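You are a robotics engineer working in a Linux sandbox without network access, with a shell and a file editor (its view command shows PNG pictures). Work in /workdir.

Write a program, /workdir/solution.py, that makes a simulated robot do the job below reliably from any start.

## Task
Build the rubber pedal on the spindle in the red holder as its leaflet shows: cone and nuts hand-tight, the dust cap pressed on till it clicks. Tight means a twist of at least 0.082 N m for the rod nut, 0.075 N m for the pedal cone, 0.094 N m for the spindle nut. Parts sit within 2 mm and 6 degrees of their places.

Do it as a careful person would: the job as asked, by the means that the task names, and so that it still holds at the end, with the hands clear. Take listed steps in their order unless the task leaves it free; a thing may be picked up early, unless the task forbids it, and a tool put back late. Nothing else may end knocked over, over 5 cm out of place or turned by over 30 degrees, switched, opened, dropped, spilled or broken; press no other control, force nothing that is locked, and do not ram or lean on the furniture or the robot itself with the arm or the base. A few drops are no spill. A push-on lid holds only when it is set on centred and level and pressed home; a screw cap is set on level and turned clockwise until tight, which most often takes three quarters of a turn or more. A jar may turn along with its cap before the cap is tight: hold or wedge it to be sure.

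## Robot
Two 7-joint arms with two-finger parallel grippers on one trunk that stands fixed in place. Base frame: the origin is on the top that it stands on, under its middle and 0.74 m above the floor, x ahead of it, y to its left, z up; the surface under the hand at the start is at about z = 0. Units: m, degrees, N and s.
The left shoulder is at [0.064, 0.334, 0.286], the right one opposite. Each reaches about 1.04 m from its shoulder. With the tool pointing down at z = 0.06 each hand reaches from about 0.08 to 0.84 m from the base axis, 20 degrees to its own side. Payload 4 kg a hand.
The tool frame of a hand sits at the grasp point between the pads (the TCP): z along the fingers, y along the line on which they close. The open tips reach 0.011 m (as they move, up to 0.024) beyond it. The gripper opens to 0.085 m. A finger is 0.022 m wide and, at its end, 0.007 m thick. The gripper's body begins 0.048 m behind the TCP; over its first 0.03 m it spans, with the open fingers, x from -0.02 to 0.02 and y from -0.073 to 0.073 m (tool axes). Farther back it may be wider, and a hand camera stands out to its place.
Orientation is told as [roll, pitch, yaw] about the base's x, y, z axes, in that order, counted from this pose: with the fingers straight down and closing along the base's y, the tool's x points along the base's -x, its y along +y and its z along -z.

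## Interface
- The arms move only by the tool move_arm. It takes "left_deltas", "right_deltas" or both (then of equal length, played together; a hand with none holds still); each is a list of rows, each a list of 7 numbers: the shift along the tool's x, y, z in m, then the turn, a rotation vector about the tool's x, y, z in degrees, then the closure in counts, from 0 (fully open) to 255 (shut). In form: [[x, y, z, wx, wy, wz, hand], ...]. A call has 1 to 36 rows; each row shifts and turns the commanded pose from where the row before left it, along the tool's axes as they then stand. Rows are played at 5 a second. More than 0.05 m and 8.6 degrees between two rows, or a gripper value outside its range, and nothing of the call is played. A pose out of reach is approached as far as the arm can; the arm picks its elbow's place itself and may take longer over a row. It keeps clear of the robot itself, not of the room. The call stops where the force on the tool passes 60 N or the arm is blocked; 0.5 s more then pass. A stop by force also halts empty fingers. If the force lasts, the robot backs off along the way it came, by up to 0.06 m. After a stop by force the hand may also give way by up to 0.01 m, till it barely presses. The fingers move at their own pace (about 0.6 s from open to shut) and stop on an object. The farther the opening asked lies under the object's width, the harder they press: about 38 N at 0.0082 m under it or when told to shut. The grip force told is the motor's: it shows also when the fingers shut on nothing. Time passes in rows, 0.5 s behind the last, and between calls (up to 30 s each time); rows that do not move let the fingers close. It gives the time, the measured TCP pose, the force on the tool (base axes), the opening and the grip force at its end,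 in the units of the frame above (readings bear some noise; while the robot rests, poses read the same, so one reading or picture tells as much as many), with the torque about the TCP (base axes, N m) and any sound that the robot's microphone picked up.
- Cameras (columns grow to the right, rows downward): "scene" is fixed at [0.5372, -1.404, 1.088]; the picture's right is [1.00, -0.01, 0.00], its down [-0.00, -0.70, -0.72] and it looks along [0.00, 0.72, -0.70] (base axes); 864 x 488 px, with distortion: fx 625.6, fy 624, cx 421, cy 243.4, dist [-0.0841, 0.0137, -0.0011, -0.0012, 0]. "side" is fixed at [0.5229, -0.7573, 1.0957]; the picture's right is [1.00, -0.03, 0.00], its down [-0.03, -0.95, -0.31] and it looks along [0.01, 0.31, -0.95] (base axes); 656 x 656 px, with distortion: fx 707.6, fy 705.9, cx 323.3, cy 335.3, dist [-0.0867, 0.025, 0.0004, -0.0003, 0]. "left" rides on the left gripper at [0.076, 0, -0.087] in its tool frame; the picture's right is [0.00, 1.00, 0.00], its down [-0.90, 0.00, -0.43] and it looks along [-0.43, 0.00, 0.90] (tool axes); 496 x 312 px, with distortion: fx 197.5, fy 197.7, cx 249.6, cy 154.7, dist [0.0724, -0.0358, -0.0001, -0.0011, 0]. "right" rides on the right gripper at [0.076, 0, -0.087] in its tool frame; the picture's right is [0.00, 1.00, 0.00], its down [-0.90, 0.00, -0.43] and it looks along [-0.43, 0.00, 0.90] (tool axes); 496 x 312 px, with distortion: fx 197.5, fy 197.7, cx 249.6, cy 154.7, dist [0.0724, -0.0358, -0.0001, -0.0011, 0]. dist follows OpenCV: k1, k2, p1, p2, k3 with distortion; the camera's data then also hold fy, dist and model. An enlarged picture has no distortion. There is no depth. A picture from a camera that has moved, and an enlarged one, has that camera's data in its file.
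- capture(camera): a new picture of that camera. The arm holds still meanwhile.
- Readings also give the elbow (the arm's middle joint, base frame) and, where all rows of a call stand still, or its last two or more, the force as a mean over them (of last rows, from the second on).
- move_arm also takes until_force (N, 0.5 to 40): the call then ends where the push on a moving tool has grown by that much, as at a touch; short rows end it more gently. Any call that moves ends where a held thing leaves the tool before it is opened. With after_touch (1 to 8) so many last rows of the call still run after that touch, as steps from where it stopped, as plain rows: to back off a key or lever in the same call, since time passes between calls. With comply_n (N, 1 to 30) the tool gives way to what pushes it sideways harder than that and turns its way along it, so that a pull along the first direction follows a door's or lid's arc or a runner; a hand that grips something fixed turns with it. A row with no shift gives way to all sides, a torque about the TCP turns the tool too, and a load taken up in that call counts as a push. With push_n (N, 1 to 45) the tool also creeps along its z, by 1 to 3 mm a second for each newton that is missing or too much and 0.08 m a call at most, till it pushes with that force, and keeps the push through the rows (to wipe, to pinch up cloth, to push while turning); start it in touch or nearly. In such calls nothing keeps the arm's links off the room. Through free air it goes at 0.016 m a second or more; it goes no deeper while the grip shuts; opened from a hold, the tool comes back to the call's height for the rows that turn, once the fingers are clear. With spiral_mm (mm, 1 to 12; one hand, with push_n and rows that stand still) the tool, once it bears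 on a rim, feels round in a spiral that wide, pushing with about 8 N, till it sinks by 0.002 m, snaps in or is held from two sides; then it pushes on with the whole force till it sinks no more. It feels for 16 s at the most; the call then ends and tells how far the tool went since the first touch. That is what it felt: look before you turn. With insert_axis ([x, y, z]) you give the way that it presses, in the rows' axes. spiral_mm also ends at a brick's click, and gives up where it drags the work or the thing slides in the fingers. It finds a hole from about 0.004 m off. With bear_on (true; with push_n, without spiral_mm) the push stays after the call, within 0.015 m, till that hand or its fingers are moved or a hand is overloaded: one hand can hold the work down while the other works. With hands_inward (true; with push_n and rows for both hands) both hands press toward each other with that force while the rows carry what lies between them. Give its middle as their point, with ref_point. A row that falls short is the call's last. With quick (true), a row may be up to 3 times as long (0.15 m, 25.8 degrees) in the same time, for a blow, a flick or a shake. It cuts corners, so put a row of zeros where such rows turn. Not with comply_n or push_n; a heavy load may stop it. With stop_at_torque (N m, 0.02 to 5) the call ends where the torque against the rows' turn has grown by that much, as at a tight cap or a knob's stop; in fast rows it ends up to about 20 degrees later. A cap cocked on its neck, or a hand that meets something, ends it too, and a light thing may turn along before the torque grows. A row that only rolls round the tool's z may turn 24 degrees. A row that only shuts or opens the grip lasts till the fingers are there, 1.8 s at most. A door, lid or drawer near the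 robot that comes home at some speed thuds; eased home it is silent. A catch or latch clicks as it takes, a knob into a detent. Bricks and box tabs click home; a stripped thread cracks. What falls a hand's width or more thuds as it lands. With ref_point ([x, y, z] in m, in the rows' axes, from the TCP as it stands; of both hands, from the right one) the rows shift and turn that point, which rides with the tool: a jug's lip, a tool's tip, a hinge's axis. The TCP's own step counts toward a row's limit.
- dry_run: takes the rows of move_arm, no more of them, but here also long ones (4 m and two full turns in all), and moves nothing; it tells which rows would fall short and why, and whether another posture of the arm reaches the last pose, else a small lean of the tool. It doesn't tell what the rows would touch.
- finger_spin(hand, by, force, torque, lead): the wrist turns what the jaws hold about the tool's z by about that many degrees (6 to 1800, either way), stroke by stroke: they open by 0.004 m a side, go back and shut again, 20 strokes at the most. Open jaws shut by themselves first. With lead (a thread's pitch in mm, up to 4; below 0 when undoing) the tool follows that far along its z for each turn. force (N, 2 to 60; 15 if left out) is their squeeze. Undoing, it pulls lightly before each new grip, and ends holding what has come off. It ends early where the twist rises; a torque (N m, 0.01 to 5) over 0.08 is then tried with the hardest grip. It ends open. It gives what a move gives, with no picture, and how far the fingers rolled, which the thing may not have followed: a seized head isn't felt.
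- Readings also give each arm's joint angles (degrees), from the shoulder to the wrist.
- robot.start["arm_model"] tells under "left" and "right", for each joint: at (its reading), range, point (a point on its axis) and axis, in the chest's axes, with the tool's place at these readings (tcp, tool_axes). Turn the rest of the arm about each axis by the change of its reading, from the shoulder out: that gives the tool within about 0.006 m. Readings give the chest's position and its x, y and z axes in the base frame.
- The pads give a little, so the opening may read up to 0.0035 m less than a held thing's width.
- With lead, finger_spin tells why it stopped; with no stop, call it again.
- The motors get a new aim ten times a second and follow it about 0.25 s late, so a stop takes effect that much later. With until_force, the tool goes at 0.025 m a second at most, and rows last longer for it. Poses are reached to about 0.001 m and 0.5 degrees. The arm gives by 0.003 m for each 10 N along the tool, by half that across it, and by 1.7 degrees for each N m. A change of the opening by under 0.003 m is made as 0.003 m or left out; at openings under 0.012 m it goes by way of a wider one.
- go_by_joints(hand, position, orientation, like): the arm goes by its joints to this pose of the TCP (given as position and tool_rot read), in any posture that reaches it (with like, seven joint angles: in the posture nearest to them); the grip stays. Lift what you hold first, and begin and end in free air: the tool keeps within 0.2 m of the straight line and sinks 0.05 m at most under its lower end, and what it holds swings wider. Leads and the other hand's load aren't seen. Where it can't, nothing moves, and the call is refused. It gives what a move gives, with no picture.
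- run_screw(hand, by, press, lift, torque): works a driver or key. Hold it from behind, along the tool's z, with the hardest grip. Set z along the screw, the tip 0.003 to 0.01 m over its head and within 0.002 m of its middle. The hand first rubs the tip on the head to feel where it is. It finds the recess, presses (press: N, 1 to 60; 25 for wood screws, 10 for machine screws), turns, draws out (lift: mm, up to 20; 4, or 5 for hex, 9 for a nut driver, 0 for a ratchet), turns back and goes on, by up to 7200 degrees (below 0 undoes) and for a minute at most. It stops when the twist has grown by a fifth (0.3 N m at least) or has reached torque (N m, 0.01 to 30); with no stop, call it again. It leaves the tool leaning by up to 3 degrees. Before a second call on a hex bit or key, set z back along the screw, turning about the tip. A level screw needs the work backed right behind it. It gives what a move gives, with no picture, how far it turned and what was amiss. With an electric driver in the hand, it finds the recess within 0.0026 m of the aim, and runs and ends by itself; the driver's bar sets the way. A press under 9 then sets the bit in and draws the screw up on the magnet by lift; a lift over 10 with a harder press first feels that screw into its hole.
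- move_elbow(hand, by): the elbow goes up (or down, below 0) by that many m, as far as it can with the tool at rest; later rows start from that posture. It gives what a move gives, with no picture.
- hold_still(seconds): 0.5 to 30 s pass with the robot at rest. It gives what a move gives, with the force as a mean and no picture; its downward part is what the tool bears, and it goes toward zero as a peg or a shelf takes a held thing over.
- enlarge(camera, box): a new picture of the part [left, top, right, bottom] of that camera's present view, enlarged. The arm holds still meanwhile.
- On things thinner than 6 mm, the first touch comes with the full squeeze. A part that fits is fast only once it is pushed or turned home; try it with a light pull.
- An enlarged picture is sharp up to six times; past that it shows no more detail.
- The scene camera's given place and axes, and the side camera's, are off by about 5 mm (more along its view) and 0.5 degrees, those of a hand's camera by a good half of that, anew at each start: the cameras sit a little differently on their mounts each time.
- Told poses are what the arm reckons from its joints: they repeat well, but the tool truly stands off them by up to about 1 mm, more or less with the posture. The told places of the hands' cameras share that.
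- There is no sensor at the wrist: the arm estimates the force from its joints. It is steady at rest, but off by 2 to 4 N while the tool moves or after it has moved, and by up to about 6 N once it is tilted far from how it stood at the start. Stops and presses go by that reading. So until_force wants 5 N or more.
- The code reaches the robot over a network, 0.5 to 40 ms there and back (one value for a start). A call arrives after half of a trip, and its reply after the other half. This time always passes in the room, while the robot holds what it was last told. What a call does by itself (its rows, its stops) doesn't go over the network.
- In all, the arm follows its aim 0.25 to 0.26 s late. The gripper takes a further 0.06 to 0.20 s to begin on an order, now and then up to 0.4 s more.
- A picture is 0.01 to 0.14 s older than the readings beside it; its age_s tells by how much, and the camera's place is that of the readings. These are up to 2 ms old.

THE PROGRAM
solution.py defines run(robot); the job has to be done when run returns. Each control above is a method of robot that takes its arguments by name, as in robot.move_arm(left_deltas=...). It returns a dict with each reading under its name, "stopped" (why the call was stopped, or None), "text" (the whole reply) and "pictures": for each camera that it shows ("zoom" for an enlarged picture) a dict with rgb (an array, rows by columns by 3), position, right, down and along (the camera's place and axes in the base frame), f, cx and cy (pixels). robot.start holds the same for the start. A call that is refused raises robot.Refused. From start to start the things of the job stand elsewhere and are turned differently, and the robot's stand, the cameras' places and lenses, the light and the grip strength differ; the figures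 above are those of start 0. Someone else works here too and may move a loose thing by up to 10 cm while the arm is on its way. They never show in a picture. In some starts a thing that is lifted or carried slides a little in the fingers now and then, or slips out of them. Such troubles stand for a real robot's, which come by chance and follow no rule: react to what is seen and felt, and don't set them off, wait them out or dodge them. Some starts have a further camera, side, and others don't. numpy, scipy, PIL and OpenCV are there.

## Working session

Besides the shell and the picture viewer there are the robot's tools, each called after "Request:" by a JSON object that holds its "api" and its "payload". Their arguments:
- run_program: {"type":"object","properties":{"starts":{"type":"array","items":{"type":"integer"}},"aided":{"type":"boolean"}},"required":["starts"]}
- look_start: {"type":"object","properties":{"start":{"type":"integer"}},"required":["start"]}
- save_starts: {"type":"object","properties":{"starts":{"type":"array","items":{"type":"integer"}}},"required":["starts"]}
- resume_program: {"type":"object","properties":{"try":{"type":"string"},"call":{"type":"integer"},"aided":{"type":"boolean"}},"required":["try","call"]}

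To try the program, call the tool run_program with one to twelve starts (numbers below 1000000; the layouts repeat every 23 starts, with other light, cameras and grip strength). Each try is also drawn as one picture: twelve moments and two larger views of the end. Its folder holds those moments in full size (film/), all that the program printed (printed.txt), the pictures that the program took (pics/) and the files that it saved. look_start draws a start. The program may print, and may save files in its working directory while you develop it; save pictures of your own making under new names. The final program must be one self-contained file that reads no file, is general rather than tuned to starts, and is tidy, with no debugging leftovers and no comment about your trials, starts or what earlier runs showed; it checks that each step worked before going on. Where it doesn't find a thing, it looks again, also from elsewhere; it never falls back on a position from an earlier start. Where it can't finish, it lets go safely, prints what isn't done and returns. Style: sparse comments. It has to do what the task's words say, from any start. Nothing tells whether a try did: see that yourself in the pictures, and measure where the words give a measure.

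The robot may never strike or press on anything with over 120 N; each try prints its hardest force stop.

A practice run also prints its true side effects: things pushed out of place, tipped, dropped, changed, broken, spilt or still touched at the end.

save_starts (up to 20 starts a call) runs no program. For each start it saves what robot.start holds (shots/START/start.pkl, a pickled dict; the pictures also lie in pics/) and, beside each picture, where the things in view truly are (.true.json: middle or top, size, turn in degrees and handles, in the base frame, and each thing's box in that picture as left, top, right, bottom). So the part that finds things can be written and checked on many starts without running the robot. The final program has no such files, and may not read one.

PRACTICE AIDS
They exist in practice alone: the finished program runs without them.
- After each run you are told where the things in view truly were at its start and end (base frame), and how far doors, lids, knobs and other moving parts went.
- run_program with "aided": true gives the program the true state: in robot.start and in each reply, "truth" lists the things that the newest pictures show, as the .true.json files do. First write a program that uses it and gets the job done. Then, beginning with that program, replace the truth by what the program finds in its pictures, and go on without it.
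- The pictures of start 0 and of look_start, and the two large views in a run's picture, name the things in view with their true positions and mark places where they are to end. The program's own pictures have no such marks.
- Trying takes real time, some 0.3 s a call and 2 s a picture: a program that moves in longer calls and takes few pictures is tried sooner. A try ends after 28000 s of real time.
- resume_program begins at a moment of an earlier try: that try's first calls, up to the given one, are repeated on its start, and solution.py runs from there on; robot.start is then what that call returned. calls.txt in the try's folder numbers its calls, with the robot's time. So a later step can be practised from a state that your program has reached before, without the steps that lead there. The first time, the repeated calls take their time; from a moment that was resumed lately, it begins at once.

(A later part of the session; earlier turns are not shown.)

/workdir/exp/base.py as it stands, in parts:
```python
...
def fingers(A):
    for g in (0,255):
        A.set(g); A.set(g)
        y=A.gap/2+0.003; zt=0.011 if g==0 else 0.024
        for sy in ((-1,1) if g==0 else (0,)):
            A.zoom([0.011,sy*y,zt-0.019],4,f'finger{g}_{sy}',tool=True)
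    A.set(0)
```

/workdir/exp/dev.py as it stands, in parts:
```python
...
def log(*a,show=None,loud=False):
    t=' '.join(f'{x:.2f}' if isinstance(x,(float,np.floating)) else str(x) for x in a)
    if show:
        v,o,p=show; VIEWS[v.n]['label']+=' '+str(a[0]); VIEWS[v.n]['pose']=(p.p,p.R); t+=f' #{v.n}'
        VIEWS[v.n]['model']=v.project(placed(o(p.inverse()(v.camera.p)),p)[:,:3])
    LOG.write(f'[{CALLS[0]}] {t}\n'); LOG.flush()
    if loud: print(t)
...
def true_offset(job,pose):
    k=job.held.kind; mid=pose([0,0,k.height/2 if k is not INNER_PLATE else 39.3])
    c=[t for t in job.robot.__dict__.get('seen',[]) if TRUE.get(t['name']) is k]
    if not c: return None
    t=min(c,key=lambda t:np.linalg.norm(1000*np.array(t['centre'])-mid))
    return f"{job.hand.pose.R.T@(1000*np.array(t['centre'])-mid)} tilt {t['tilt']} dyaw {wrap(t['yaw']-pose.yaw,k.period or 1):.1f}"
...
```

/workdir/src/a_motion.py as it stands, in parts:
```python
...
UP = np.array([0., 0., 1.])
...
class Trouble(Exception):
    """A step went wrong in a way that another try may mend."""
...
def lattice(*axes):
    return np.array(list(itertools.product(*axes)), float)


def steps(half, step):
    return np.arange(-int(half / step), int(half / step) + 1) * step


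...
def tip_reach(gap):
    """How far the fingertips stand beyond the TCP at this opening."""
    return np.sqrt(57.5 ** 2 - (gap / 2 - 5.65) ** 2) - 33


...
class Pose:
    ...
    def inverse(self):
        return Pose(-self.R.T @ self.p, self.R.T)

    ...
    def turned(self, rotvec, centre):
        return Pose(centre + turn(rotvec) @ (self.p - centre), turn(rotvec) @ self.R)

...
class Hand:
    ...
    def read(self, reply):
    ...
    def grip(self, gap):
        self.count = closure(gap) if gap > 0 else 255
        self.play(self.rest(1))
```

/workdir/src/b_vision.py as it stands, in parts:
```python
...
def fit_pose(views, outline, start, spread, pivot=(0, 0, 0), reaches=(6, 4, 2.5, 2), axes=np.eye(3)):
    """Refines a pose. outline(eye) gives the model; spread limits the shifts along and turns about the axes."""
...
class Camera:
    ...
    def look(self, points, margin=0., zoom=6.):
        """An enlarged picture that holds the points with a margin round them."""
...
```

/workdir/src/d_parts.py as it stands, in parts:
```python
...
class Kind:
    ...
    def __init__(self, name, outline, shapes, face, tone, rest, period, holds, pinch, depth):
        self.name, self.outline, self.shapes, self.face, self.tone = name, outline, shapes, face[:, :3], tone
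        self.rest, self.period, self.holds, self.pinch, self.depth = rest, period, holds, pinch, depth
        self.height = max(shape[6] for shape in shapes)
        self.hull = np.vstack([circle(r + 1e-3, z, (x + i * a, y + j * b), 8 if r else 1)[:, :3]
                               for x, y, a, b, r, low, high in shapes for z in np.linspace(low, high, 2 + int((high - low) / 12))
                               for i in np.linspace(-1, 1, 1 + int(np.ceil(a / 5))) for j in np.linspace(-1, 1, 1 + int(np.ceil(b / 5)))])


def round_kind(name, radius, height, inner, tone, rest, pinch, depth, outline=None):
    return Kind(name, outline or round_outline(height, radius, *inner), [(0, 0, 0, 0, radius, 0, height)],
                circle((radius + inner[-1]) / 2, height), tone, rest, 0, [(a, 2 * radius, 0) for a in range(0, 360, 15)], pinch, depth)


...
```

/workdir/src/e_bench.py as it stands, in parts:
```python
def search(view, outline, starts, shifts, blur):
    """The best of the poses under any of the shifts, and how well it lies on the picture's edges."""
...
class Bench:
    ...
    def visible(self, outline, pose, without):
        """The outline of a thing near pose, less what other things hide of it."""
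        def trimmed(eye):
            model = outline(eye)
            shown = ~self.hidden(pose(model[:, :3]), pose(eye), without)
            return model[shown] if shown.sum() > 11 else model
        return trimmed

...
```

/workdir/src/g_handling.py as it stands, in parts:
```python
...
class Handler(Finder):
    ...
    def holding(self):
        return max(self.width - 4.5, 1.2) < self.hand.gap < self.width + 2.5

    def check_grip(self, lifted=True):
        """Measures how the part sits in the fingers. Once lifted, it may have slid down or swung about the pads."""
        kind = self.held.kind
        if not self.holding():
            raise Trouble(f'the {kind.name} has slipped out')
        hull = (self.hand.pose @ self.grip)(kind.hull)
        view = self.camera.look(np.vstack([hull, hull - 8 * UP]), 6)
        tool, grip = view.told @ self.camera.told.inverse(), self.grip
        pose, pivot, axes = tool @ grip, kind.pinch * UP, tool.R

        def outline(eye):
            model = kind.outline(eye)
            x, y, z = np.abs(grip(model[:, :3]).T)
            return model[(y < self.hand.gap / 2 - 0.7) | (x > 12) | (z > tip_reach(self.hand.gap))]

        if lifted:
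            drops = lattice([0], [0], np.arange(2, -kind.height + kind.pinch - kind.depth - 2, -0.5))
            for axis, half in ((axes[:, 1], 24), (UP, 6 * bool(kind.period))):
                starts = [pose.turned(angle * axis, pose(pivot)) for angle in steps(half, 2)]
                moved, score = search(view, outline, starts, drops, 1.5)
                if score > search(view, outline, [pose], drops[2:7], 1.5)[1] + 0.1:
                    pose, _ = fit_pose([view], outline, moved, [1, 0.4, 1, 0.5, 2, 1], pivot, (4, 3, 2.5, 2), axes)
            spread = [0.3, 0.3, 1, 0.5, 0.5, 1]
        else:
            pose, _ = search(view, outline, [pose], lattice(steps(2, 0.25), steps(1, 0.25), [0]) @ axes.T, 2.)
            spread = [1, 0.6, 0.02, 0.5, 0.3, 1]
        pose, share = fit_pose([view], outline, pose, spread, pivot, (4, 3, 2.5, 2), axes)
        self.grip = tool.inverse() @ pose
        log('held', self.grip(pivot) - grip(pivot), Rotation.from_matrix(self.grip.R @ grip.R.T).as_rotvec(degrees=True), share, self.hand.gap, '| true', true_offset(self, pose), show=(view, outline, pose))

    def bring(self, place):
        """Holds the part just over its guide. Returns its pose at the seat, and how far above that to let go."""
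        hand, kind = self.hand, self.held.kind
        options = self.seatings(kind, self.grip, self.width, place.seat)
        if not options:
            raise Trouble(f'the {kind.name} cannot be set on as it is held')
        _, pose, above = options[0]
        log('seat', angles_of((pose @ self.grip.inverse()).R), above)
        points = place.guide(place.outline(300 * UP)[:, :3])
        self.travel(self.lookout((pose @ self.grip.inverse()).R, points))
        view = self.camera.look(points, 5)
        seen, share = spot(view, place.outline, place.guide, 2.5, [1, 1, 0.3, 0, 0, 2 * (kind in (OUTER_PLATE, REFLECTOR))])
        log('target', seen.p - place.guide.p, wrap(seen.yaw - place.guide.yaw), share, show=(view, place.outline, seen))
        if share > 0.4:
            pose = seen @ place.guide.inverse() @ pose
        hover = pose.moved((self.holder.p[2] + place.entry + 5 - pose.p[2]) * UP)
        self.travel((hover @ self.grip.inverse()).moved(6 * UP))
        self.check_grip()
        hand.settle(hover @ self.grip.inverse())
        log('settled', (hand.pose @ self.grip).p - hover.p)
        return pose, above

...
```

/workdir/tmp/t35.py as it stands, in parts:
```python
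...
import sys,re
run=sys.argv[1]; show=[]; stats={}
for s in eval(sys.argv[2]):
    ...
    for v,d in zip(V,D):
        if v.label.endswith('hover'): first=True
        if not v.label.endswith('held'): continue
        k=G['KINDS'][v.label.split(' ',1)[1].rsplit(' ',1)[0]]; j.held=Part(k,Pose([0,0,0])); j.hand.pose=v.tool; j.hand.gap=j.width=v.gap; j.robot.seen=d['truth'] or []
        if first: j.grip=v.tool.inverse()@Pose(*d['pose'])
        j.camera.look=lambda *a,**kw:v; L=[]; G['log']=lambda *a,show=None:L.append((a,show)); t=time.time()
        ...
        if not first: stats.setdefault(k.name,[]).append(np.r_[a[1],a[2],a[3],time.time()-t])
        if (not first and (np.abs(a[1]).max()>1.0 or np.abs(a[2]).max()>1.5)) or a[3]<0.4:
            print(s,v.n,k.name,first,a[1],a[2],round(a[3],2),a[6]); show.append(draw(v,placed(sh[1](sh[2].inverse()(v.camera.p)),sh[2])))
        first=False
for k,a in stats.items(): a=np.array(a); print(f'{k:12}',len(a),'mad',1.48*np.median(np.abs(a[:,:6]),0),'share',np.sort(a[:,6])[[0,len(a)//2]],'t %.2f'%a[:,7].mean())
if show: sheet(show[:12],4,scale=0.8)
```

```bash
cd /workdir && for s in 1 3 4 5 6 7 8 9 11; do echo "-- $s"; grep -E "\] spin |STEP (9|10|13|15)" runs/026_start$s/log.txt | grep -v " None " | sed 's/the twist at the wrist rose to the torque asked for/TQ/' | cut -c1-150; done; ls runs/026_start3; tail -30 runs/026_start3/printed.txt
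```

```text
-- 1
[414] === STEP 9 rod nut 50.15
[453] spin 32.00 2 TQ [-0.53  0.53  0.13] [11.03 -0.5  -0.  ] 19.10
[455] spin 1.00 2 TQ [0.27 1.33 2.43] [-5.47 -0.1   0.2 ] 20.30
[463] === STEP 10 rod nut 51.24
[502] spin 32.00 2 TQ [-0.53 -0.31 -0.18] [12.43 -0.1   0.2 ] 19.10
[504] spin 2.00 2 TQ [0.17 0.59 0.62] [-8.67  0.1  -0.1 ] 20.70
[566] === STEP 13 cone 54.94
[600] spin 346.00 4 TQ [-0.13 -1.17 -0.23] [-123.44    0.2    -0.3 ] 28.50
[602] spin 2.00 2 TQ [ 0.57  1.33 -0.13] [-11.14  -0.    -0.1 ] 28.90
[637] === STEP 15 spindle nut 56.42
[672] spin 680.00 6 TQ [-0.92 -0.18 -0.44] [-147.77   -0.7    -0.1 ] 20.30
[674] spin 2.00 2 TQ [ 0.38  1.22 -0.74] [-11.47  -0.1    0.3 ] 21.10
-- 3
[369] === STEP 9 rod nut 46.09
[405] spin 12.00 2 TQ [-0.32 -1.13  1.36] [-24.89   0.3    0.2 ] 19.10
[407] spin 32.00 2 TQ [-1.42 -2.03  0.36] [21.61  0.    0.7 ] 21.20
[415] === STEP 10 rod nut 47.08
[451] spin 22.00 2 TQ [-0.65  0.37  0.66] [-33.13  -0.6   -0.2 ] 19.10
[453] spin 42.00 2 TQ [ 0.25 -0.03  0.26] [8.27 0.5  0.  ] 21.20
[518] === STEP 13 cone 50.45
[554] spin 346.00 4 TQ [-0.13 -0.45  1.68] [-126.69   -0.8     0.2 ] 28.80
[556] spin 2.00 2 TQ [-0.43 -0.75  2.28] [-8.39 -0.3   0.5 ] 28.30
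[593] === STEP 15 spindle nut 51.80
[624] spin 681.00 6 TQ [-0.08 -0.65 -1.54] [-147.     0.2   -0.4] 20.40
[626] spin 3.00 2 TQ [ 0.02 -0.15 -1.34] [-11.    0.   -0.1] 21.20
-- 4
[375] === STEP 9 rod nut 45.85
[412] spin 42.00 2 TQ [-1.21 -1.31 -2.09] [10.23 -0.1   0.1 ] 19.20
[414] spin 0.00 2 TQ [ 0.09 -0.01 -1.09] [-0.87 -0.1   0.1 ] 20.50
[422] === STEP 10 rod nut 46.91
-- 5
-- 6
[437] === STEP 9 rod nut 52.65
[476] spin 12.00 2 TQ [0.02 0.57 1.22] [-25.88   0.2    0.1 ] 19.00
[478] spin 31.00 1 the grip shut on nothing [ 9.52 -3.13  7.02] [-26.68  -0.    -1.2 ] 0.00
[480] spin 12.00 2 TQ [-0.08 -0.13  0.72] [-18.88   0.5   -0.  ] 20.40
[482] spin 1.00 2 TQ [-0.38  0.47  0.92] [-9.38 -0.   -0.  ] 20.10
[490] === STEP 10 rod nut 53.64
[526] spin 22.00 2 TQ [ 0.52 -1.1   0.72] [-29.68  -0.3    0.3 ] 19.00
[528] spin 32.00 2 TQ [0.82 1.2  0.52] [23.52  0.1   0.  ] 21.10
[601] === STEP 13 cone 56.95
[639] spin 347.00 4 TQ [ 0.56 -0.13 -0.12] [-122.88   -0.4    -0.4 ] 28.60
[641] spin 2.00 2 TQ [ 0.16  0.07 -1.92] [-10.58   0.2    0.1 ] 28.60
[680] === STEP 15 spindle nut 58.48
[716] spin 680.00 5 the grip shut on nothing [-0.43  0.34  5.83] [-140.67    1.1     1.5 ] 3.10
[718] spin 3.00 2 TQ [0.17 0.34 0.13] [-7.37 -0.1  -0.1 ] 20.10
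[720] spin 3.00 2 TQ [-0.13  0.04  0.73] [-10.87  -0.     0.3 ] 21.10
-- 7
[371] === STEP 9 rod nut 45.30
[406] spin 22.00 2 TQ [-0.31 -2.41  1.33] [-28.05  -0.2    0.8 ] 19.00
[408] spin 22.00 2 TQ [-0.71 -1.61  1.43] [-34.55   0.     0.2 ] 21.10
[416] === STEP 10 rod nut 46.32
[449] spin 22.00 2 TQ [-0.88  0.38  0.82] [-33.95  -0.2    0.2 ] 19.00
[451] spin 31.00 1 the grip shut on nothing [14.82 -7.22  3.82] [23.65 -0.2   1.1 ] 28.90
[453] spin 0.00 0 the jaws are shut, and hold nothing [18.92 -4.12  3.52] [4.05 0.3  0.7 ] 32.00
[455] spin 0.00 0 the jaws are shut, and hold nothing [18.92 -4.22  3.72] [3.55 0.7  0.7 ] 32.00
[457] spin 0.00 0 the jaws are shut, and hold nothing [19.02 -4.32  3.72] [3.65 0.5  1.  ] 32.00
[459] spin 0.00 0 the jaws are shut, and hold nothing [19.02 -4.32  3.82] [3.85 0.5  1.1 ] 32.00
[461] spin 0.00 0 the jaws are shut, and hold nothing [19.02 -4.32  3.82] [3.55 0.5  1.1 ] 32.00
[463] spin 0.00 0 the jaws are shut, and hold nothing [18.82 -4.42  3.82] [3.75 0.9  1.  ] 32.00
-- 8
[365] === STEP 9 rod nut 46.17
[404] spin 11.00 2 TQ [ 1.14 -0.55  0.29] [-27.55   0.5    0.1 ] 19.30
[406] spin 31.00 2 TQ [ 0.84 -1.15  1.19] [23.15 -0.3   0.6 ] 21.20
[414] === STEP 10 rod nut 47.13
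[453] spin 25.00 2 TQ [-3.77 -2.02 -0.41] [-37.71   0.4    0.4 ] 19.30
[455] spin 32.00 1 the grip shut on nothing [13.93 -4.52  2.69] [23.09 -1.1   0.4 ] 29.20
[457] spin 1.00 1 the grip shut on nothing [15.53  5.98 -1.11] [-12.31   0.4    0.1 ] 0.00
[459] spin 41.00 1 the grip shut on nothing [-16.87  -1.42  -1.61] [-27.41  -0.3    0.1 ] 0.00
[461] spin 22.00 2 TQ [ 0.93 -1.12 -0.01] [-30.61  -0.4    0.  ] 19.30
[463] spin 67.00 3 TQ [ 0.23 -0.12  0.99] [-45.31   0.1    0.1 ] 41.20
[531] === STEP 13 cone 50.84
[567] spin 602.00 7 TQ [-0.58  0.05  0.04] [-72.32  -0.1   -0.1 ] 28.80
[569] spin 2.00 2 TQ [ 0.52  0.75 -1.46] [-7.22  0.    0.1 ] 28.80
[605] === STEP 15 spindle nut 52.28
[635] spin 680.00 6 TQ [-0.3   0.64 -1.02] [-151.52    0.      0.6 ] 20.90
[637] spin 11.00 2 TQ [-0.2   0.14  1.08] [-13.12   0.2    0.  ] 21.20
-- 9
[382] === STEP 9 rod nut 47.37
[416] spin 47.00 2 TQ [-0.25  0.08  5.57] [-57.53   0.3    1.  ] 19.00
[418] spin 61.00 3 TQ [-0.65 -0.02  4.67] [-73.83  -0.3    1.2 ] 19.00
[426] === STEP 10 rod nut 48.31
-- 11
[376] === STEP 9 rod nut 46.12
[413] spin 22.00 2 TQ [-1.16 -1.28  1.14] [-36.36   0.     0.4 ] 19.60
[415] spin 52.00 2 TQ [-0.46  0.12  0.04] [-6.56  0.2   0.3 ] 21.60
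[423] === STEP 10 rod nut 47.10
[460] spin 11.00 2 TQ [-0.57 -0.32  2.34] [-28.36  -0.     0.3 ] 19.60
[462] spin 22.00 2 TQ [-0.37 -0.72  1.74] [-32.86   0.2    0.3 ] 21.60
[535] === STEP 13 cone 50.79
[571] spin 550.00 5 it turns too hard, or the strokes slip, at about 0.15 N m [ 0.22 -0.29 -1.35] [-201.56   -0.6     0.5 ] 28.80
[573] spin 237.00 4 it turns too hard, or the strokes slip, at about 0.15 N m [ 0.22 -0.19 -1.05] [-75.36   0.     0.3 ] 28.80
[575] spin 237.00 4 TQ [ 0.12 -0.29 -1.25] [-75.76  -0.3    0.4 ] 28.80
[577] spin 534.00 6 TQ [ 0.22 -0.09  0.85] [-148.66   -0.1     0.6 ] 28.80
[611] === STEP 15 spindle nut 52.40
[645] spin 680.00 6 it turns too hard, or the strokes slip, at about 0.13 N m [ 0.35 -0.65  0.74] [-151.26    0.6    -0.  ] 20.90
[647] spin 2.00 2 TQ [ 0.05 -0.85  0.64] [-17.36  -0.     0.2 ] 21.10
[649] spin 12.00 2 TQ [ 0.15 -0.45  0.84] [-22.06   0.1   -0.  ] 22.40
calls.txt
extra.pkl
film
film.png
log.txt
pics
printed.txt
snap_16_0.png
solution.py
state_0.pkl
state_1.pkl
state_10.pkl
state_11.pkl
state_12.pkl
state_13.pkl
state_14.pkl
state_15.pkl
state_16.pkl
state_17.pkl
state_2.pkl
state_3.pkl
state_4.pkl
state_5.pkl
state_6.pkl
state_7.pkl
state_8.pkl
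state_9.pkl
views.pkl
TROUBLE 16 the dust cap has been moved
ALL DONE
```

```bash
cd /workdir && time ./py tmp/t35.py 026 "[1,3,4,5,6,7,8,9,11]" 2>&1 | cut -c1-170
```

```text
1 82 reflector True [-0.42  0.36 -0.  ] [0.   0.01 0.07] 0.36 [-0.08  0.26  0.14] tilt 1 dyaw 0.4
3 75 reflector True [-0.25  0.16  0.  ] [-0.02 -0.01  0.15] 0.39 [-0.13 -0.01 -0.81] tilt 0 dyaw -0.3
3 78 reflector False [-0.23  0.21  1.78] [-0.12  0.04 -0.14] 0.68 [ 0.22  0.17 -1.06] tilt 0 dyaw 0.6
3 116 race cup False [-0.02 -0.09  2.92] [ -0.02 -21.64  -0.03] 0.67 [ 0.33  0.73 -2.58] tilt 1 dyaw 0.2
4 52 barrel False [ 0.43 -0.2  13.39] [ 0.78  1.93 -0.11] 0.8 [-1.08 -0.71 -0.44] tilt 1 dyaw -0.2
4 54 barrel False [-0.27  0.1  -0.08] [-0.21 -1.89  0.01] 0.85 [ 0.03 -0.59 -0.88] tilt 1 dyaw -0.2
4 75 reflector True [-0.09  0.    0.  ] [ 0.07  0.01 -0.14] 0.38 [-1.12 -0.31  0.36] tilt 1 dyaw 0.0
4 83 reflector True [-0.02  0.07  0.  ] [-0.04 -0.    0.1 ] 0.36 [-0.13 -0.55 -0.46] tilt 1 dyaw -0.2
6 59 barrel False [ 0.3  -0.09 11.16] [-0.13  1.21  0.02] 0.89 [-0.24 -0.7  -0.99] tilt 0 dyaw -0.2
6 89 reflector True [-0.11 -0.22 -0.  ] [ 0.02  0.   -0.14] 0.36 [ 0.7  -0.67 -1.13] tilt 1 dyaw -0.4
6 116 rod nut False [-0.22  0.15 -1.83] [ 0.01  2.63 -0.14] 0.77 [ 0.19 -0.33 -1.45] tilt 1 dyaw 0.1
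6 130 race cup False [-0.08 -0.01  0.18] [  0.   -21.97   0.  ] 0.7 [ 0.29 -0.98  1.26] tilt 0 dyaw -0.3
7 36 ball race False [ 0.77 -0.06 -1.59] [-0.02  2.3  -0.04] 0.63 [-0.22  0.19  1.29] tilt 0 dyaw 0.2
7 83 reflector True [-0.12 -0.09  0.  ] [-0.06  0.01  0.24] 0.39 [ 0.17 -0.49 -0.22] tilt 1 dyaw 0.8
7 86 reflector False [-0.18  0.33  1.7 ] [-0.22 -0.25 -0.03] 0.74 [ 0.52 -0.59 -0.51] tilt 0 dyaw -0.4
7 94 outer plate False [-0.48  0.07  1.4 ] [ 2.68 -0.03 -1.92] 0.94 [ 0.38  0.34 -0.52] tilt 3 dyaw -0.5
7 114 rod nut False [ 0.16 -0.19 -1.3 ] [ -0.01 -22.2    0.05] 0.28 [-1.26 -0.46  2.45] tilt 4 dyaw 13.3
8 75 reflector True [ 0.04  0.2  -0.  ] [ 0.03  0.   -0.06] 0.26 [ 2.05  0.79 -0.74] tilt 0 dyaw -0.9
8 76 reflector False [ 0.   -0.04 -0.16] [ 0.03 -0.04  0.03] 0.38 [ 1.72 -0.05  0.09] tilt 0 dyaw -0.9
8 78 reflector False [-0.41 -0.15  2.01] [-0.05  0.45  0.3 ] 0.75 [ 2.17  0.71 -2.51] tilt 0 dyaw -0.6
8 116 race cup False [ 0.26 -0.05  2.83] [ -0.03 -21.86  -0.03] 0.56 [ 0.2   0.62 -1.8 ] tilt 0 dyaw -0.1
9 84 reflector False [ 0.09  0.07 -2.06] [-0.08  0.42 -0.3 ] 0.7 [-2.01  0.51  3.2 ] tilt 1 dyaw 0.2
9 110 rod nut False [-4.19  0.03  4.72] [ 0.   -9.78  0.01] 0.55 [ 4.93  1.06 -4.52] tilt 0 dyaw -0.1
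9 112 rod nut False [ 1.54 -0.03 -1.81] [-0.01 -6.78  0.07] 0.8 [ 3.63  0.46 -3.65] tilt 12 dyaw -2.4
11 76 reflector False [-0.4  -0.17  1.96] [ 0.06  6.15 -0.15] 0.68 [-0.36  0.49 -3.27] tilt 0 dyaw -0.2
11 78 reflector False [-0.24  0.01  0.85] [-0.13 -5.71 -0.09] 0.8 [ 2.01  0.15 -3.28] tilt 0 dyaw -0.8
11 84 reflector False [-1.32  0.01  4.74] [-0.15  2.   -0.16] 0.88 [ 3.51 -0.1  -5.24] tilt 0 dyaw -0.4
11 118 race cup False [ 0.01 -0.06  2.94] [  0.   -21.59   0.  ] 0.61 [ 1.28  0.57 -3.48] tilt 0 dyaw 0.4
dust seal    18 mad [0.07 0.03 0.1  0.01 0.04 0.03] share [0.49 0.71] t 0.02
ball race    28 mad [0.04 0.04 0.09 0.02 0.03 0.01] share [0.49 0.7 ] t 0.02
inner plate  18 mad [0.04 0.01 0.21 0.02 0.08 0.02] share [0.92 0.96] t 0.03
barrel       16 mad [0.18 0.06 0.12 0.08 0.24 0.  ] share [0.73 0.89] t 0.04
tread block  34 mad [0.08 0.03 0.11 0.05 0.04 0.07] share [0.52 0.77] t 0.05
reflector    32 mad [0.04 0.08 0.08 0.13 0.26 0.19] share [0.38 0.71] t 0.03
outer plate  16 mad [0.23 0.03 0.35 0.01 0.05 0.04] share [0.76 0.95] t 0.02
rod nut      33 mad [0.04 0.05 0.14 0.04 0.04 0.07] share [0.28 0.59] t 0.03
race cup     10 mad [0.1  0.06 0.24 0.02 0.33 0.01] share [0.56 0.67] t 0.02
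cone         10 mad [0.03 0.02 0.05 0.04 0.02 0.  ] share [0.45 0.52] t 0.02
brass washer 10 mad [0.03 0.03 0.06 0.12 0.09 0.  ] share [0.73 0.94] t 0.02
spindle nut  10 mad [0.05 0.03 0.07 0.01 0.05 0.02] share [0.5  0.59] t 0.03
dust cap     10 mad [0.04 0.01 0.04 0.03 0.05 0.  ] share [0.54 0.72] t 0.02
real	0m13.798s
user	0m12.997s
sys	0m0.954s
```

```bash
cd /workdir && cat > tmp/e.py <<'EOF'
from tmp.sub import sub
sub('src/g_handling.py','''        def outline(eye):
            model = kind.outline(eye)
            x, y, z = np.abs(grip(model[:, :3]).T)
            return model[(y < self.hand.gap / 2 - 0.7) | (x > 12) | (z > tip_reach(self.hand.gap))]

        if lifted:
            drops = lattice([0], [0], np.arange(2, -kind.height + kind.pinch - kind.depth - 2, -0.5))
            for axis, half in ((axes[:, 1], 24), (UP, 6 * bool(kind.period))):
                starts = [pose.turned(angle * axis, pose(pivot)) for angle in steps(half, 2)]
                moved, score = search(view, outline, starts, drops, 1.5)
                if score > search(view, outline, [pose], drops[2:7], 1.5)[1] + 0.1:
                    pose, _ = fit_pose([view], outline, moved, [1, 0.4, 1, 0.5, 2, 1], pivot, (4, 3, 2.5, 2), axes)
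            spread = [0.3, 0.3, 1, 0.5, 0.5, 1]
        else:
            pose, _ = search(view, outline, [pose], lattice(steps(2, 0.25), steps(1, 0.25), [0]) @ axes.T, 2.)
            spread = [1, 0.6, 0.02, 0.5, 0.3, 1]
        pose, share = fit_pose([view], outline, pose, spread, pivot, (4, 3, 2.5, 2), axes)
''','''        shown = kind.outline if lifted else self.visible(kind.outline, pose, [self.held])

        def outline(eye):
            model = shown(eye)
            x, y, z = np.abs(grip(model[:, :3]).T)
            return model[(y < self.hand.gap / 2 - 0.7) | (x > 12) | (z > tip_reach(self.hand.gap))]

        def refined(start, spread):
            return fit_pose([view], outline, start, spread, pivot, (4, 3, 2.5, 2), axes)

        if lifted:
            drops = lattice([0], [0], np.arange(0, kind.pinch - kind.depth - kind.height - 2, -0.5))
            swings = [pose.turned(angle * axes[:, 1], pose(pivot)) for angle in steps(kind.swing, 2)]
            moved, better = refined(search(view, outline, swings, drops, 1.5)[0], [0.5, 0.3, 1, 0.5, 2, 1])
            pose, share = refined(pose, [0.3, 0.3, 0.3, 0.5, 0.5, 1])
            pose = moved if better > share + 0.12 else pose
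        else:
            pose, _ = search(view, outline, [pose], lattice(steps(2, 0.25), steps(1, 0.25), [0]) @ axes.T, 2.)
            pose, share = refined(pose, [1, 0.6, 0.02, 0.5, 0.3, 1])
''')
sub('src/d_parts.py','''        self.height = max(shape[6] for shape in shapes)
''','''        self.height = max(shape[6] for shape in shapes)
        self.swing = 24 if self.height > 40 or period == 180 else 0
''')
EOF
./py tmp/e.py && sed -i 's/j.held=Part(k,Pose(\[0,0,0\]));/j.held=Part(k,Pose([0,0,0]));/' tmp/t35.py && ./py tmp/t35.py 026 "[1,3,4,5,6,7,8,9,11]" 2>&1 | cut -c1-170
```

```text
1 99 outer plate False [-1.86  0.01  2.05] [ 0.04  3.2  -0.11] 0.71 [0.07 1.07 0.22] tilt 0 dyaw 0.1
3 108 rod nut False [ 0.02 -0.06 -0.1 ] [0.02 1.8  0.12] 0.55 [-0.06 -0.3  -0.52] tilt 1 dyaw -0.0
3 148 spindle nut False [-0.18  0.03  0.16] [-0.01  1.63  0.03] 0.5 [-0.79 -0.26 -0.14] tilt 0 dyaw 0.4
4 52 barrel False [ 0.2  -0.14 13.73] [ 0.46  1.98 -0.07] 0.24 [-0.9  -0.72 -0.78] tilt 1 dyaw -0.2
6 30 dust seal False [-0.92  0.    1.94] [-0.   -0.16 -0.  ] 0.6 [-0.36 -1.11 -0.33] tilt 0 dyaw 0.1
6 59 barrel False [ 0.15 -0.08 11.36] [-0.12  1.17  0.02] 0.33 [-0.08 -0.68 -1.19] tilt 0 dyaw -0.2
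6 114 rod nut False [-0.08  0.11  0.04] [-0.04 -1.82 -0.06] 0.61 [ 0.65 -0.44 -0.46] tilt 0 dyaw 0.5
6 116 rod nut False [0.05 0.06 1.53] [ 0.01 -0.38 -0.01] 0.09 [ 0.07 -0.39 -4.75] tilt 1 dyaw 0.2
6 122 rod nut False [ 0.02 -0.22  0.13] [-0.01  1.55 -0.01] 0.5 [ 0.35 -0.9  -1.85] tilt 0 dyaw -0.4
6 162 spindle nut False [-0.06  0.02  0.03] [ 0.    1.71 -0.02] 0.56 [ 0.92  0.19 -1.27] tilt 0 dyaw -0.2
7 92 outer plate False [-0.96  0.09  1.4 ] [ 0.15  0.87 -0.44] 0.74 [ 0.47  0.1  -0.37] tilt 0 dyaw 0.1
7 94 outer plate False [0.23 0.05 0.26] [ 0.65  0.06 -2.78] 0.8 [ 0.47  0.3  -0.3 ] tilt 3 dyaw 0.2
8 75 reflector True [-0.04  0.47 -0.  ] [-0.06  0.01 -0.1 ] 0.29 [ 2.13  0.49 -0.74] tilt 0 dyaw -0.9
8 76 reflector False [-0.36 -0.04  2.72] [-0.14  9.12  0.29] 0.47 [-0.97 -0.4  -3.11] tilt 0 dyaw -0.6
8 78 reflector False [-0.53  0.06  2.95] [ -0.02 -10.6    0.08] 0.4 [ 3.37  0.14 -6.21] tilt 0 dyaw -0.5
8 100 rod nut False [-0.12  0.04  0.1 ] [-0.    1.68  0.11] 0.48 [ 0.35  0.1  -0.94] tilt 0 dyaw 0.1
8 148 spindle nut False [-0.23 -0.    0.15] [ 0.01  1.96 -0.03] 0.75 [ 0.3   0.35 -0.55] tilt 0 dyaw 0.5
9 44 inner plate False [-0.03 -0.01  1.47] [ 0.03 -0.55  0.01] 0.76 [-0.84 -1.23  0.29] tilt 0 dyaw 0.0
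9 100 rod nut False [-0.16  0.05  0.01] [0.01 1.69 0.02] 0.62 [-0.07  0.02 -0.49] tilt 0 dyaw 0.1
9 110 rod nut False [-1.7  -0.01  2.45] [-0.   -0.22 -0.01] 0.82 [ 2.34  1.1  -2.38] tilt 0 dyaw 0.3
11 76 reflector False [-1.41 -0.06  7.12] [-0.13 -3.58 -0.21] 0.64 [ 2.08  0.39 -7.93] tilt 0 dyaw -0.3
11 92 outer plate False [-1.04  0.09  1.6 ] [-0.   -0.61 -0.06] 0.74 [ 0.77 -0.08 -0.19] tilt 0 dyaw 0.3
11 100 rod nut False [-0.11  0.02  0.1 ] [ 0.01  1.53 -0.11] 0.48 [ 0.46 -0.3  -1.15] tilt 0 dyaw 0.7
11 148 spindle nut False [-0.26 -0.01  0.18] [-0.01  1.8   0.06] 0.57 [ 0.08 -0.23 -0.37] tilt 0 dyaw 0.2
dust seal    18 mad [0.04 0.03 0.05 0.01 0.04 0.02] share [0.51 0.71] t 0.01
ball race    28 mad [0.03 0.03 0.04 0.02 0.03 0.01] share [0.46 0.7 ] t 0.01
inner plate  18 mad [0.04 0.01 0.09 0.01 0.06 0.02] share [0.76 0.96] t 0.03
barrel       16 mad [0.07 0.05 0.08 0.06 0.15 0.  ] share [0.24 0.89] t 0.04
tread block  34 mad [0.04 0.03 0.06 0.05 0.05 0.07] share [0.52 0.76] t 0.05
reflector    32 mad [0.05 0.08 0.02 0.11 0.24 0.14] share [0.4  0.69] t 0.03
outer plate  16 mad [0.15 0.03 0.17 0.01 0.12 0.06] share [0.71 0.97] t 0.02
rod nut      33 mad [0.05 0.04 0.06 0.03 0.07 0.09] share [0.09 0.61] t 0.01
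race cup     10 mad [0.05 0.04 0.07 0.08 0.12 0.  ] share [0.63 0.74] t 0.01
cone         10 mad [0.04 0.02 0.01 0.04 0.04 0.  ] share [0.45 0.51] t 0.01
brass washer 10 mad [0.03 0.04 0.03 0.12 0.1  0.  ] share [0.71 0.93] t 0.01
spindle nut  10 mad [0.05 0.03 0.04 0.01 0.15 0.04] share [0.5 0.7] t 0.01
dust cap     10 mad [0.05 0.04 0.06 0.07 0.12 0.  ] share [0.56 0.73] t 0.01
```

```bash
cd /workdir && sed -i 's/pose = moved if better > share + 0.12 else pose/pose, share = (moved, better) if better > share + 0.12 else (pose, share)/' src/g_handling.py && python3 - <<'EOF'
import re
s=open('/workdir/tmp/t35.py').read()
s=s.replace("if (not first and (np.abs(a[1]).max()>1.0 or np.abs(a[2]).max()>1.5)) or a[3]<0.4:","if ((s,v.n) in PICK) if PICK else ((not first and (np.abs(a[1]).max()>1.0 or np.abs(a[2]).max()>2.5)) or a[3]<0.4):")
s=s.replace("run=sys.argv[1];","run=sys.argv[1]; PICK=eval(sys.argv[3]) if len(sys.argv)>3 else None;")
s=s.replace("for k,a in stats.items():","for k,a in ({} if PICK else stats).items():")
open('/workdir/tmp/t35.py','w').write(s)
EOF
./py tmp/t35.py 026 "[1,6,8,9,11]" "[(1,99),(6,113),(6,114),(6,116),(8,75),(8,76),(8,78),(9,109),(9,110),(11,75),(11,76),(11,78)]" | cut -c1-170
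```

```text
1 99 outer plate False [-1.86  0.01  2.05] [ 0.04  3.2  -0.11] 0.89 [0.07 1.07 0.22] tilt 0 dyaw 0.1
6 113 rod nut True [ 0.24 -0.06  0.  ] [-0.02 -0.04 -0.02] 0.71 [ 0.11 -0.51 -0.59] tilt 0 dyaw 0.5
6 114 rod nut False [-0.08  0.11  0.04] [-0.04 -1.82 -0.06] 0.89 [ 0.65 -0.44 -0.46] tilt 0 dyaw 0.5
6 116 rod nut False [0.05 0.06 1.53] [ 0.01 -0.38 -0.01] 0.28 [ 0.07 -0.39 -4.75] tilt 1 dyaw 0.2
8 75 reflector True [-0.04  0.47 -0.  ] [-0.06  0.01 -0.1 ] 0.29 [ 2.13  0.49 -0.74] tilt 0 dyaw -0.9
8 76 reflector False [-0.36 -0.04  2.72] [-0.14  9.12  0.29] 0.68 [-0.97 -0.4  -3.11] tilt 0 dyaw -0.6
8 78 reflector False [-0.53  0.06  2.95] [ -0.02 -10.6    0.08] 0.6 [ 3.37  0.14 -6.21] tilt 0 dyaw -0.5
9 110 rod nut False [-1.7  -0.01  2.45] [-0.   -0.22 -0.01] 0.98 [ 2.34  1.1  -2.38] tilt 0 dyaw 0.3
11 75 reflector True [ 0.77 -0.29  0.  ] [-0.08 -0.   -0.07] 0.79 [-0.14  0.65 -1.11] tilt 0 dyaw -0.1
11 76 reflector False [-1.41 -0.06  7.12] [-0.13 -3.58 -0.21] 0.88 [ 2.08  0.39 -7.93] tilt 0 dyaw -0.3
11 78 reflector False [ 0.01 -0.06  0.01] [-0.01 -0.09 -0.1 ] 0.86 [ 2.27  0.15 -7.32] tilt 0 dyaw -0.9
```

View /workdir/tmp/m1.png

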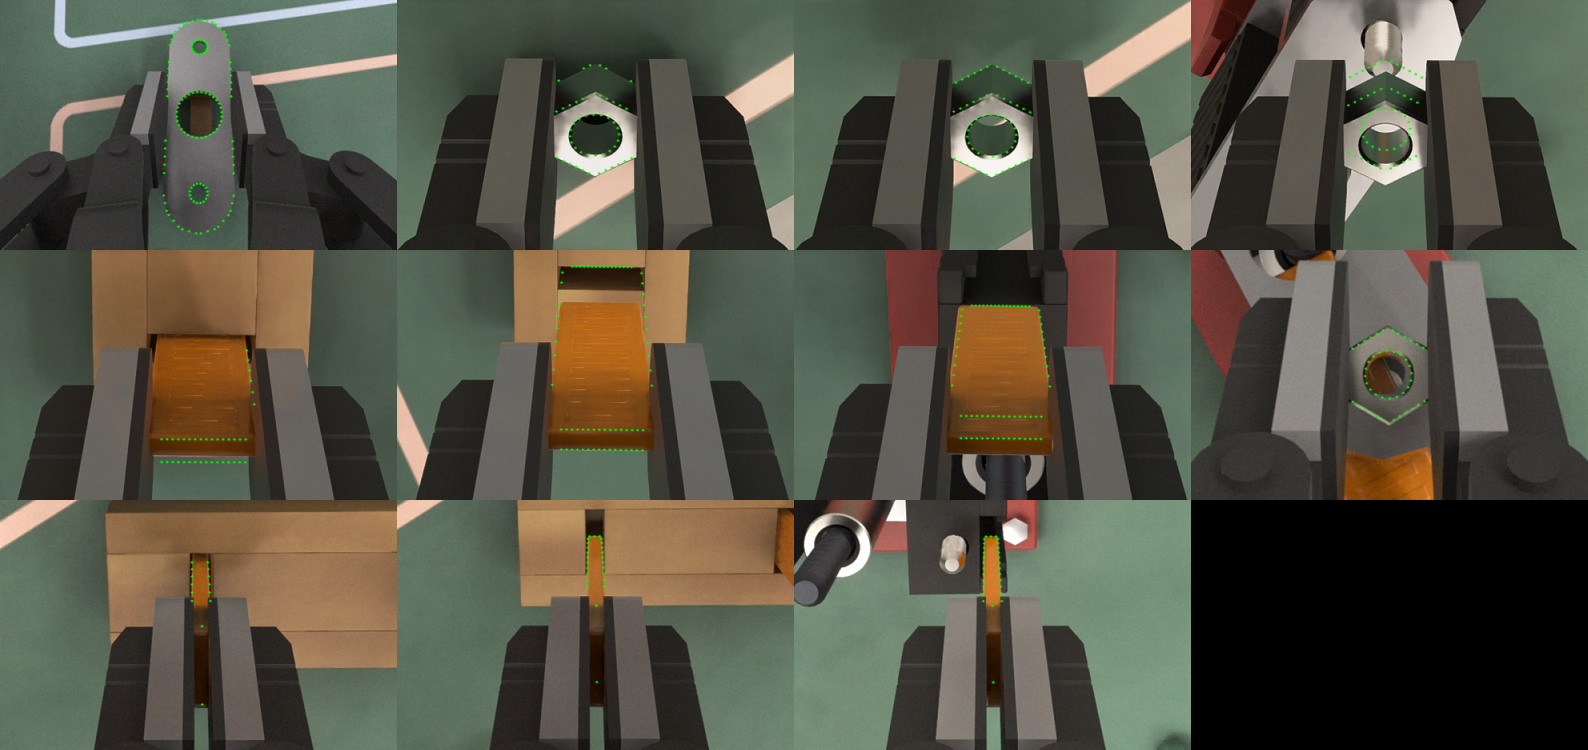

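```bash
cd /workdir && awk '/STEP 9/,/STEP 11/' runs/026_start6/log.txt | grep -v "spin\|inspect2" | cut -c1-170; awk '/STEP 10/,/STEP 11/' runs/026_start9/log.txt | cut -c1-170 | head -14
```

```text
[437] === STEP 9 rod nut 52.65
[439] sight rod nut [ 411.77 -437.92   -0.49] 38.40 0.82 0.95 #111
[439] grip rod nut 7.43 [ 8.4  0.  -0. ] 11.70 room 25.00
[442] hover [ 0.47  0.23 -0.01] 0.59 #112
[442] both [ 411.78 -437.88   -0.74] 37.91 0.66
[444] at [-0.41 -0.55  0.46]
[445] gap 11.90 36.00 [-1.   0.3  0.2]
[446] held [0.13 0.09 0.  ] [-0.01 -0.02 -0.03] 0.93 0.62 11.90 loose [-0.02  0.07 -0.  ] 1.05 #113
[446] true [ 0.21 -0.46 -0.74] tilt 0 dyaw 0.6
[448] held [0.1  0.45 0.  ] [ 0.02 -0.02 -0.03] 0.89 0.60 11.90 loose [-0.14 -0.08  0.19] 1.29 #114
[448] true [ 0.58 -0.64 -0.44] tilt 0 dyaw 0.5
[448] seat [-14.65   0.04  -0.21] 0
[452] target [-0.02  0.24 -0.02] 0.00 0.70 #115
[454] held [-0.79  0.01 -0.  ] [-0.    0.01 -0.05] 0.82 0.65 11.90 loose [ 0.04  0.01 -0.14] 1.38 #116
[454] true [ 1.19 -0.48 -3.04] tilt 1 dyaw 0.3
[457] settled [ 0.01 -0.09  0.55]
[458] sink 115.00 -> [ 19.74 -19.41 113.95] [-1.8  1.5  0.2] None
[459] sink 114.00 -> [ 19.74 -19.51 113.95] [-2.   1.8 -0.8] None
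[489] inspect rod nut [-0.32 -0.61 -1.43] -6.38 0.79 #117
[490]   WORLD pedal reflector [ 632. -361.   81.] holder [-38.3   2.5  81.5] yaw -48.00 tilt 0
[490]   WORLD rod nut [ 677. -410.  114.] holder [ 28.1  -0.3 114.5] yaw 129.00 tilt 0
[490] SAVED 10 call 490
[490] === STEP 10 rod nut 53.64
[492] sight rod nut [ 735.21 -345.74   -0.5 ] 93.36 0.79 0.90 #119
[492] grip rod nut 6.63 [ 3.36 -0.   -0.  ] 11.70 room 17.58
[495] hover [ 0.3  -0.35 -0.02] 0.65 #120
[495] both [ 735.25 -345.77   -0.86] 93.31 0.67
[496] at [-0.26  0.02  0.14]
[497] gap 11.90 37.60 [-2.3 -0.7 -0.9]
[498] held [-0.97  0.66 -0.  ] [ 0.   -0.01 -0.02] 0.93 0.49 11.90 loose [ 0.21  0.03 -0.34] 0.31 #121
[498] true [-0.05 -1.21 -1.36] tilt 0 dyaw -0.3
[500] held [-0.28 -0.22  0.  ] [ 0.02 -0.01 -0.01] 0.91 0.40 11.90 loose [-0.34 -0.05  0.43] 1.63 #122
[500] true [ 0.12 -0.89 -1.56] tilt 0 dyaw -0.3
[500] seat [-14.84   0.11  -0.02] 0
[502] target [ 0.58  0.7  -0.03] 0.00 0.68 #123
[504] held [0.02 0.06 0.  ] [-0.02  0.   -0.03] 0.90 0.43 11.90 loose [-0.28  0.04  0.34] 1.60 #124
[504] true [ 0.43 -0.47 -1.56] tilt 0 dyaw -0.1
[507] settled [-0.1  -0.25  0.23]
[508] sink 115.00 -> [-20.54  21.15 115.13] [-3.3  0.2  0.3] None
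[509] sink 114.00 -> [-20.54  21.25 115.03] [-3.6  0.5  2.6] None
[535] inspect rod nut [-0.35 -1.01 -1.4 ] 24.72 0.73 #125
[536]   WORLD rod nut [ 637. -369.  114.] holder [-29.1   0.4 114.5] yaw -20.00 tilt 0
[536] SAVED 11 call 536
[536] === STEP 11 race cup 54.58
[426] === STEP 10 rod nut 48.31
[428] sight rod nut [ 968.53 -434.62   -0.36] 6.52 0.82 0.78 #105
[428] grip rod nut 40.61 [-23.48  40.    -0.  ] 11.70 room 7.67
[431] hover [-1.78  0.1  -0.  ] 0.61 #106
[431] both [ 968.46 -434.61   -0.17] 7.22 0.51
[433] at [ 0.23  0.32 -0.11]
[434] gap 11.90 25.10 [-1.  -1.6  0.7]
[435] held [-0.21 -0.04 -0.  ] [ 0.01  0.   -0.07] 0.90 0.57 11.90 loose [ 0.33  0.   -0.43] 0.10 #107
[435] true [-0.54  0.55 -0.33] tilt 0 dyaw 0.7
[437] held [-0.24 -0.11  0.  ] [ 0.   -0.    0.03] 0.85 0.68 11.90 loose [0.09 0.02 0.1 ] 0.02 #108
[437] true [-0.04  0.23 -0.25] tilt 0 dyaw 0.7
[437] seat [-75.48  40.1    0.02] 0
[440] target [-1.13 -2.35  0.  ] -0.00 0.00 #109
[442] held [-0.16 -0.39 -0.  ] [ 0.01  0.   -0.06] 0.73 0.66 11.90 loose [ 0.15  0.01 -0.19] 0.08 #110
```

```bash
cd /workdir && python3 - <<'EOF'
s=open('src/g_handling.py').read()
a=s.index('    def check_grip('); b=s.index('    def bring(')
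new='''    def check_grip(self, lifted=True, swing=None):
        """Measures how the part sits in the fingers. Once lifted, it may have slid along the pads or swung about them."""
        kind = self.held.kind
        if not self.holding():
            raise Trouble(f'the {kind.name} has slipped out')
        hull = (self.hand.pose @ self.grip)(kind.hull)
        view = self.camera.look(np.vstack([hull, hull - 8 * UP]), 6)
        tool, grip = view.told @ self.camera.told.inverse(), self.grip
        pose, pivot, axes = tool @ grip, kind.pinch * UP, tool.R
        shown = kind.outline if lifted else self.visible(kind.outline, pose, [self.held])

        def outline(eye):
            model = shown(eye)
            x, y, z = np.abs(grip(model[:, :3]).T)
            return model[(y < self.hand.gap / 2 - 0.7) | (x > 12) | (z > tip_reach(self.hand.gap))]

        def refined(starts, shifts, spread):
            start, _ = search(view, outline, starts, shifts, 1.5)
            return fit_pose([view], outline, start, spread, pivot, (4, 3, 2.5, 2), axes)

        if lifted:
            swings = [pose.turned(angle * axes[:, 1], pose(pivot)) for angle in steps(kind.swing if swing is None else swing, 2)]
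            length, level = np.ptp(kind.hull, axis=0).max(), np.cross(axes[:, 1], UP)
            spread = [0.3, 0.3, 0.3, 0.5, 0.5 + 1.5 * (len(swings) > 1), 1]
            pose, share = refined([pose], np.zeros((1, 3)), spread)
            for way, far, margin in ((UP, 0.3 * kind.height + 2, 0.15), (level, 0.3 * length, 0.25)):
                if share < 0.85 * self.shown or swing:
                    moved, better = refined(swings, steps(far * (not swing), 0.4)[:, None] * way, spread)
                    pose, share = (moved, better) if better > share + margin else (pose, share)
        else:
            pose, share = refined([pose], lattice(steps(1, 0.25), steps(1, 0.25), [0]) @ axes.T, [0.6, 0.6, 0.02, 0.5, 0.3, 1])
            self.shown = max(share, 0.6)
        self.grip = tool.inverse() @ pose
        log('held', self.grip(pivot) - grip(pivot), Rotation.from_matrix(self.grip.R @ grip.R.T).as_rotvec(degrees=True), share, self.hand.gap, '| true', true_offset(self, pose), show=(view, outline, pose))

'''
open('src/g_handling.py','w').write(s[:a]+new+s[b:])
s=open('src/d_parts.py').read()
s=s.replace("self.swing = 24 if self.height > 40 or period == 180 else 0","self.swing = 16 if np.ptp(self.hull, axis=0).max() > 60 else 0")
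a=s.index('        self.swing ='); b=s.index('\n',a)+1; l=s[a:b]; s=s[:a]+s[b:]
a=s.index('\n\ndef round_kind'); s=s[:a]+l+s[a:]
open('src/d_parts.py','w').write(s)
s=open('tmp/t35.py').read()
s=s.replace("if v.label.endswith('hover'): first=True","if v.label.endswith('hover'): first=True; hov=Pose(*d['pose'])")
s=s.replace("if first: j.grip=v.tool.inverse()@Pose(*d['pose'])","if first: j.grip=v.tool.inverse()@Pose(*d['pose']) if k.name!='reflector' else v.tool.inverse()@hov")
open('tmp/t35.py','w').write(s)
EOF
sed -n '/^class Kind/,/^def round_kind/p' src/d_parts.py | tail -9; ./py tmp/t35.py 026 "[1,3,4,5,6,7,8,9,11]" 2>&1 | cut -c1-170
```

```text
        self.rest, self.period, self.holds, self.pinch, self.depth = rest, period, holds, pinch, depth
        self.height = max(shape[6] for shape in shapes)
        self.hull = np.vstack([circle(r + 1e-3, z, (x + i * a, y + j * b), 8 if r else 1)[:, :3]
                               for x, y, a, b, r, low, high in shapes for z in np.linspace(low, high, 2 + int((high - low) / 12))
                               for i in np.linspace(-1, 1, 1 + int(np.ceil(a / 5))) for j in np.linspace(-1, 1, 1 + int(np.ceil(b / 5)))])
        self.swing = 16 if np.ptp(self.hull, axis=0).max() > 60 else 0


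def round_kind(name, radius, height, inner, tone, rest, pinch, depth, outline=None):
3 78 reflector False [ 0.05  0.17 -2.03] [-0.18 -0.59 -0.15] 0.72 [-1.85  0.38  2.27] tilt 0 dyaw 0.5
4 52 barrel False [ 0.05 -0.13 13.96] [ 0.45  2.   -0.07] 0.73 [-0.76 -0.73 -1.01] tilt 1 dyaw -0.2
6 30 dust seal False [-0.84 -0.    1.85] [-0.   -0.01 -0.01] 0.78 [-0.44 -1.1  -0.23] tilt 0 dyaw 0.1
6 59 barrel False [ 0.02 -0.09 11.54] [-0.12  1.15  0.01] 0.87 [ 0.05 -0.68 -1.38] tilt 0 dyaw -0.2
6 116 rod nut False [ 0.19  0.01 -2.29] [-0.01 -0.02 -0.08] 0.68 [-0.22 -0.19 -0.92] tilt 1 dyaw 0.2
7 94 outer plate False [ 0.11 -0.27  0.05] [ 0.33  0.42 -1.35] 0.39 [-0.42  0.72  1.25] tilt 3 dyaw 1.5
dust seal    18 mad [0.04 0.03 0.05 0.01 0.04 0.02] share [0.52 0.71] t 0.01
ball race    28 mad [0.03 0.03 0.04 0.02 0.04 0.02] share [0.5  0.69] t 0.01
inner plate  18 mad [0.05 0.01 0.07 0.01 0.07 0.02] share [0.75 0.96] t 0.01
barrel       16 mad [0.08 0.06 0.08 0.1  0.21 0.  ] share [0.73 0.91] t 0.01
tread block  34 mad [0.03 0.03 0.06 0.05 0.05 0.08] share [0.52 0.75] t 0.02
reflector    32 mad [0.05 0.09 0.02 0.15 0.19 0.18] share [0.5  0.72] t 0.01
outer plate  16 mad [0.1  0.03 0.11 0.01 0.41 0.04] share [0.39 0.96] t 0.01
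rod nut      33 mad [0.05 0.05 0.05 0.04 0.03 0.07] share [0.45 0.59] t 0.01
race cup     10 mad [0.04 0.04 0.07 0.08 0.12 0.  ] share [0.63 0.73] t 0.01
cone         10 mad [0.03 0.02 0.02 0.03 0.04 0.  ] share [0.45 0.51] t 0.01
brass washer 10 mad [0.03 0.04 0.03 0.12 0.1  0.  ] share [0.71 0.93] t 0.01
spindle nut  10 mad [0.03 0.03 0.03 0.01 0.07 0.02] share [0.5  0.61] t 0.01
dust cap     10 mad [0.04 0.03 0.04 0.06 0.12 0.  ] share [0.57 0.72] t 0.01
```

```bash
cd /workdir && cat > tmp/e.py <<'EOF'
from tmp.sub import sub
sub('src/g_handling.py','''            spread = [0.3, 0.3, 0.3, 0.5, 0.5 + 1.5 * (len(swings) > 1), 1]
            pose, share = refined([pose], np.zeros((1, 3)), spread)
''','''            pose, share = refined([pose], np.zeros((1, 3)), [0.3, 0.3, 0.3, 0.5, 0.5, 1])
            spread = [0.5, 0.4, 0.7, 3, 3, 3] if kind.swing else [0.3, 0.3, 0.3, 0.5, 0.5, 1]
''')
sub('src/g_handling.py','''            return fit_pose([view], outline, start, spread, pivot, (4, 3, 2.5, 2), axes)
''','''            return fit_pose([view], outline, start, spread, pivot, (6, 5, 4, 3, 2.5, 2)[2 * (max(spread) < 3):], axes)
''')
EOF
./py tmp/e.py; ./py tmp/t35.py 026 "[3,7]" "[(3,75),(3,76),(3,78),(7,91),(7,92),(7,94)]" | cut -c1-170
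```

```text
3 75 reflector True [ 0.94 -0.57 -0.  ] [ 0.02 -0.01  0.21] 0.66 [-2.11  0.   -1.32] tilt 0 dyaw -0.6
3 76 reflector False [-0.02 -0.12 -0.01] [ 0.17 -0.06  0.27] 0.54 [-1.71  0.48 -1.21] tilt 0 dyaw -0.3
3 78 reflector False [ 0.05  0.17 -2.03] [-0.18 -0.59 -0.15] 0.72 [-1.85  0.38  2.27] tilt 0 dyaw 0.5
7 91 outer plate True [ 0.19 -0.09  0.  ] [ 0.13 -0.04 -0.57] 0.71 [-0.5   0.03  0.29] tilt 0 dyaw 0.4
7 92 outer plate False [-0.08  0.01  0.05] [ 0.05 -0.13 -0.29] 0.74 [-0.48  0.18  0.98] tilt 0 dyaw 0.2
7 94 outer plate False [ 1.94 -0.14 -1.86] [ 2.06 -3.77 -1.79] 0.57 [-2.2   0.58  3.17] tilt 3 dyaw -0.4
```

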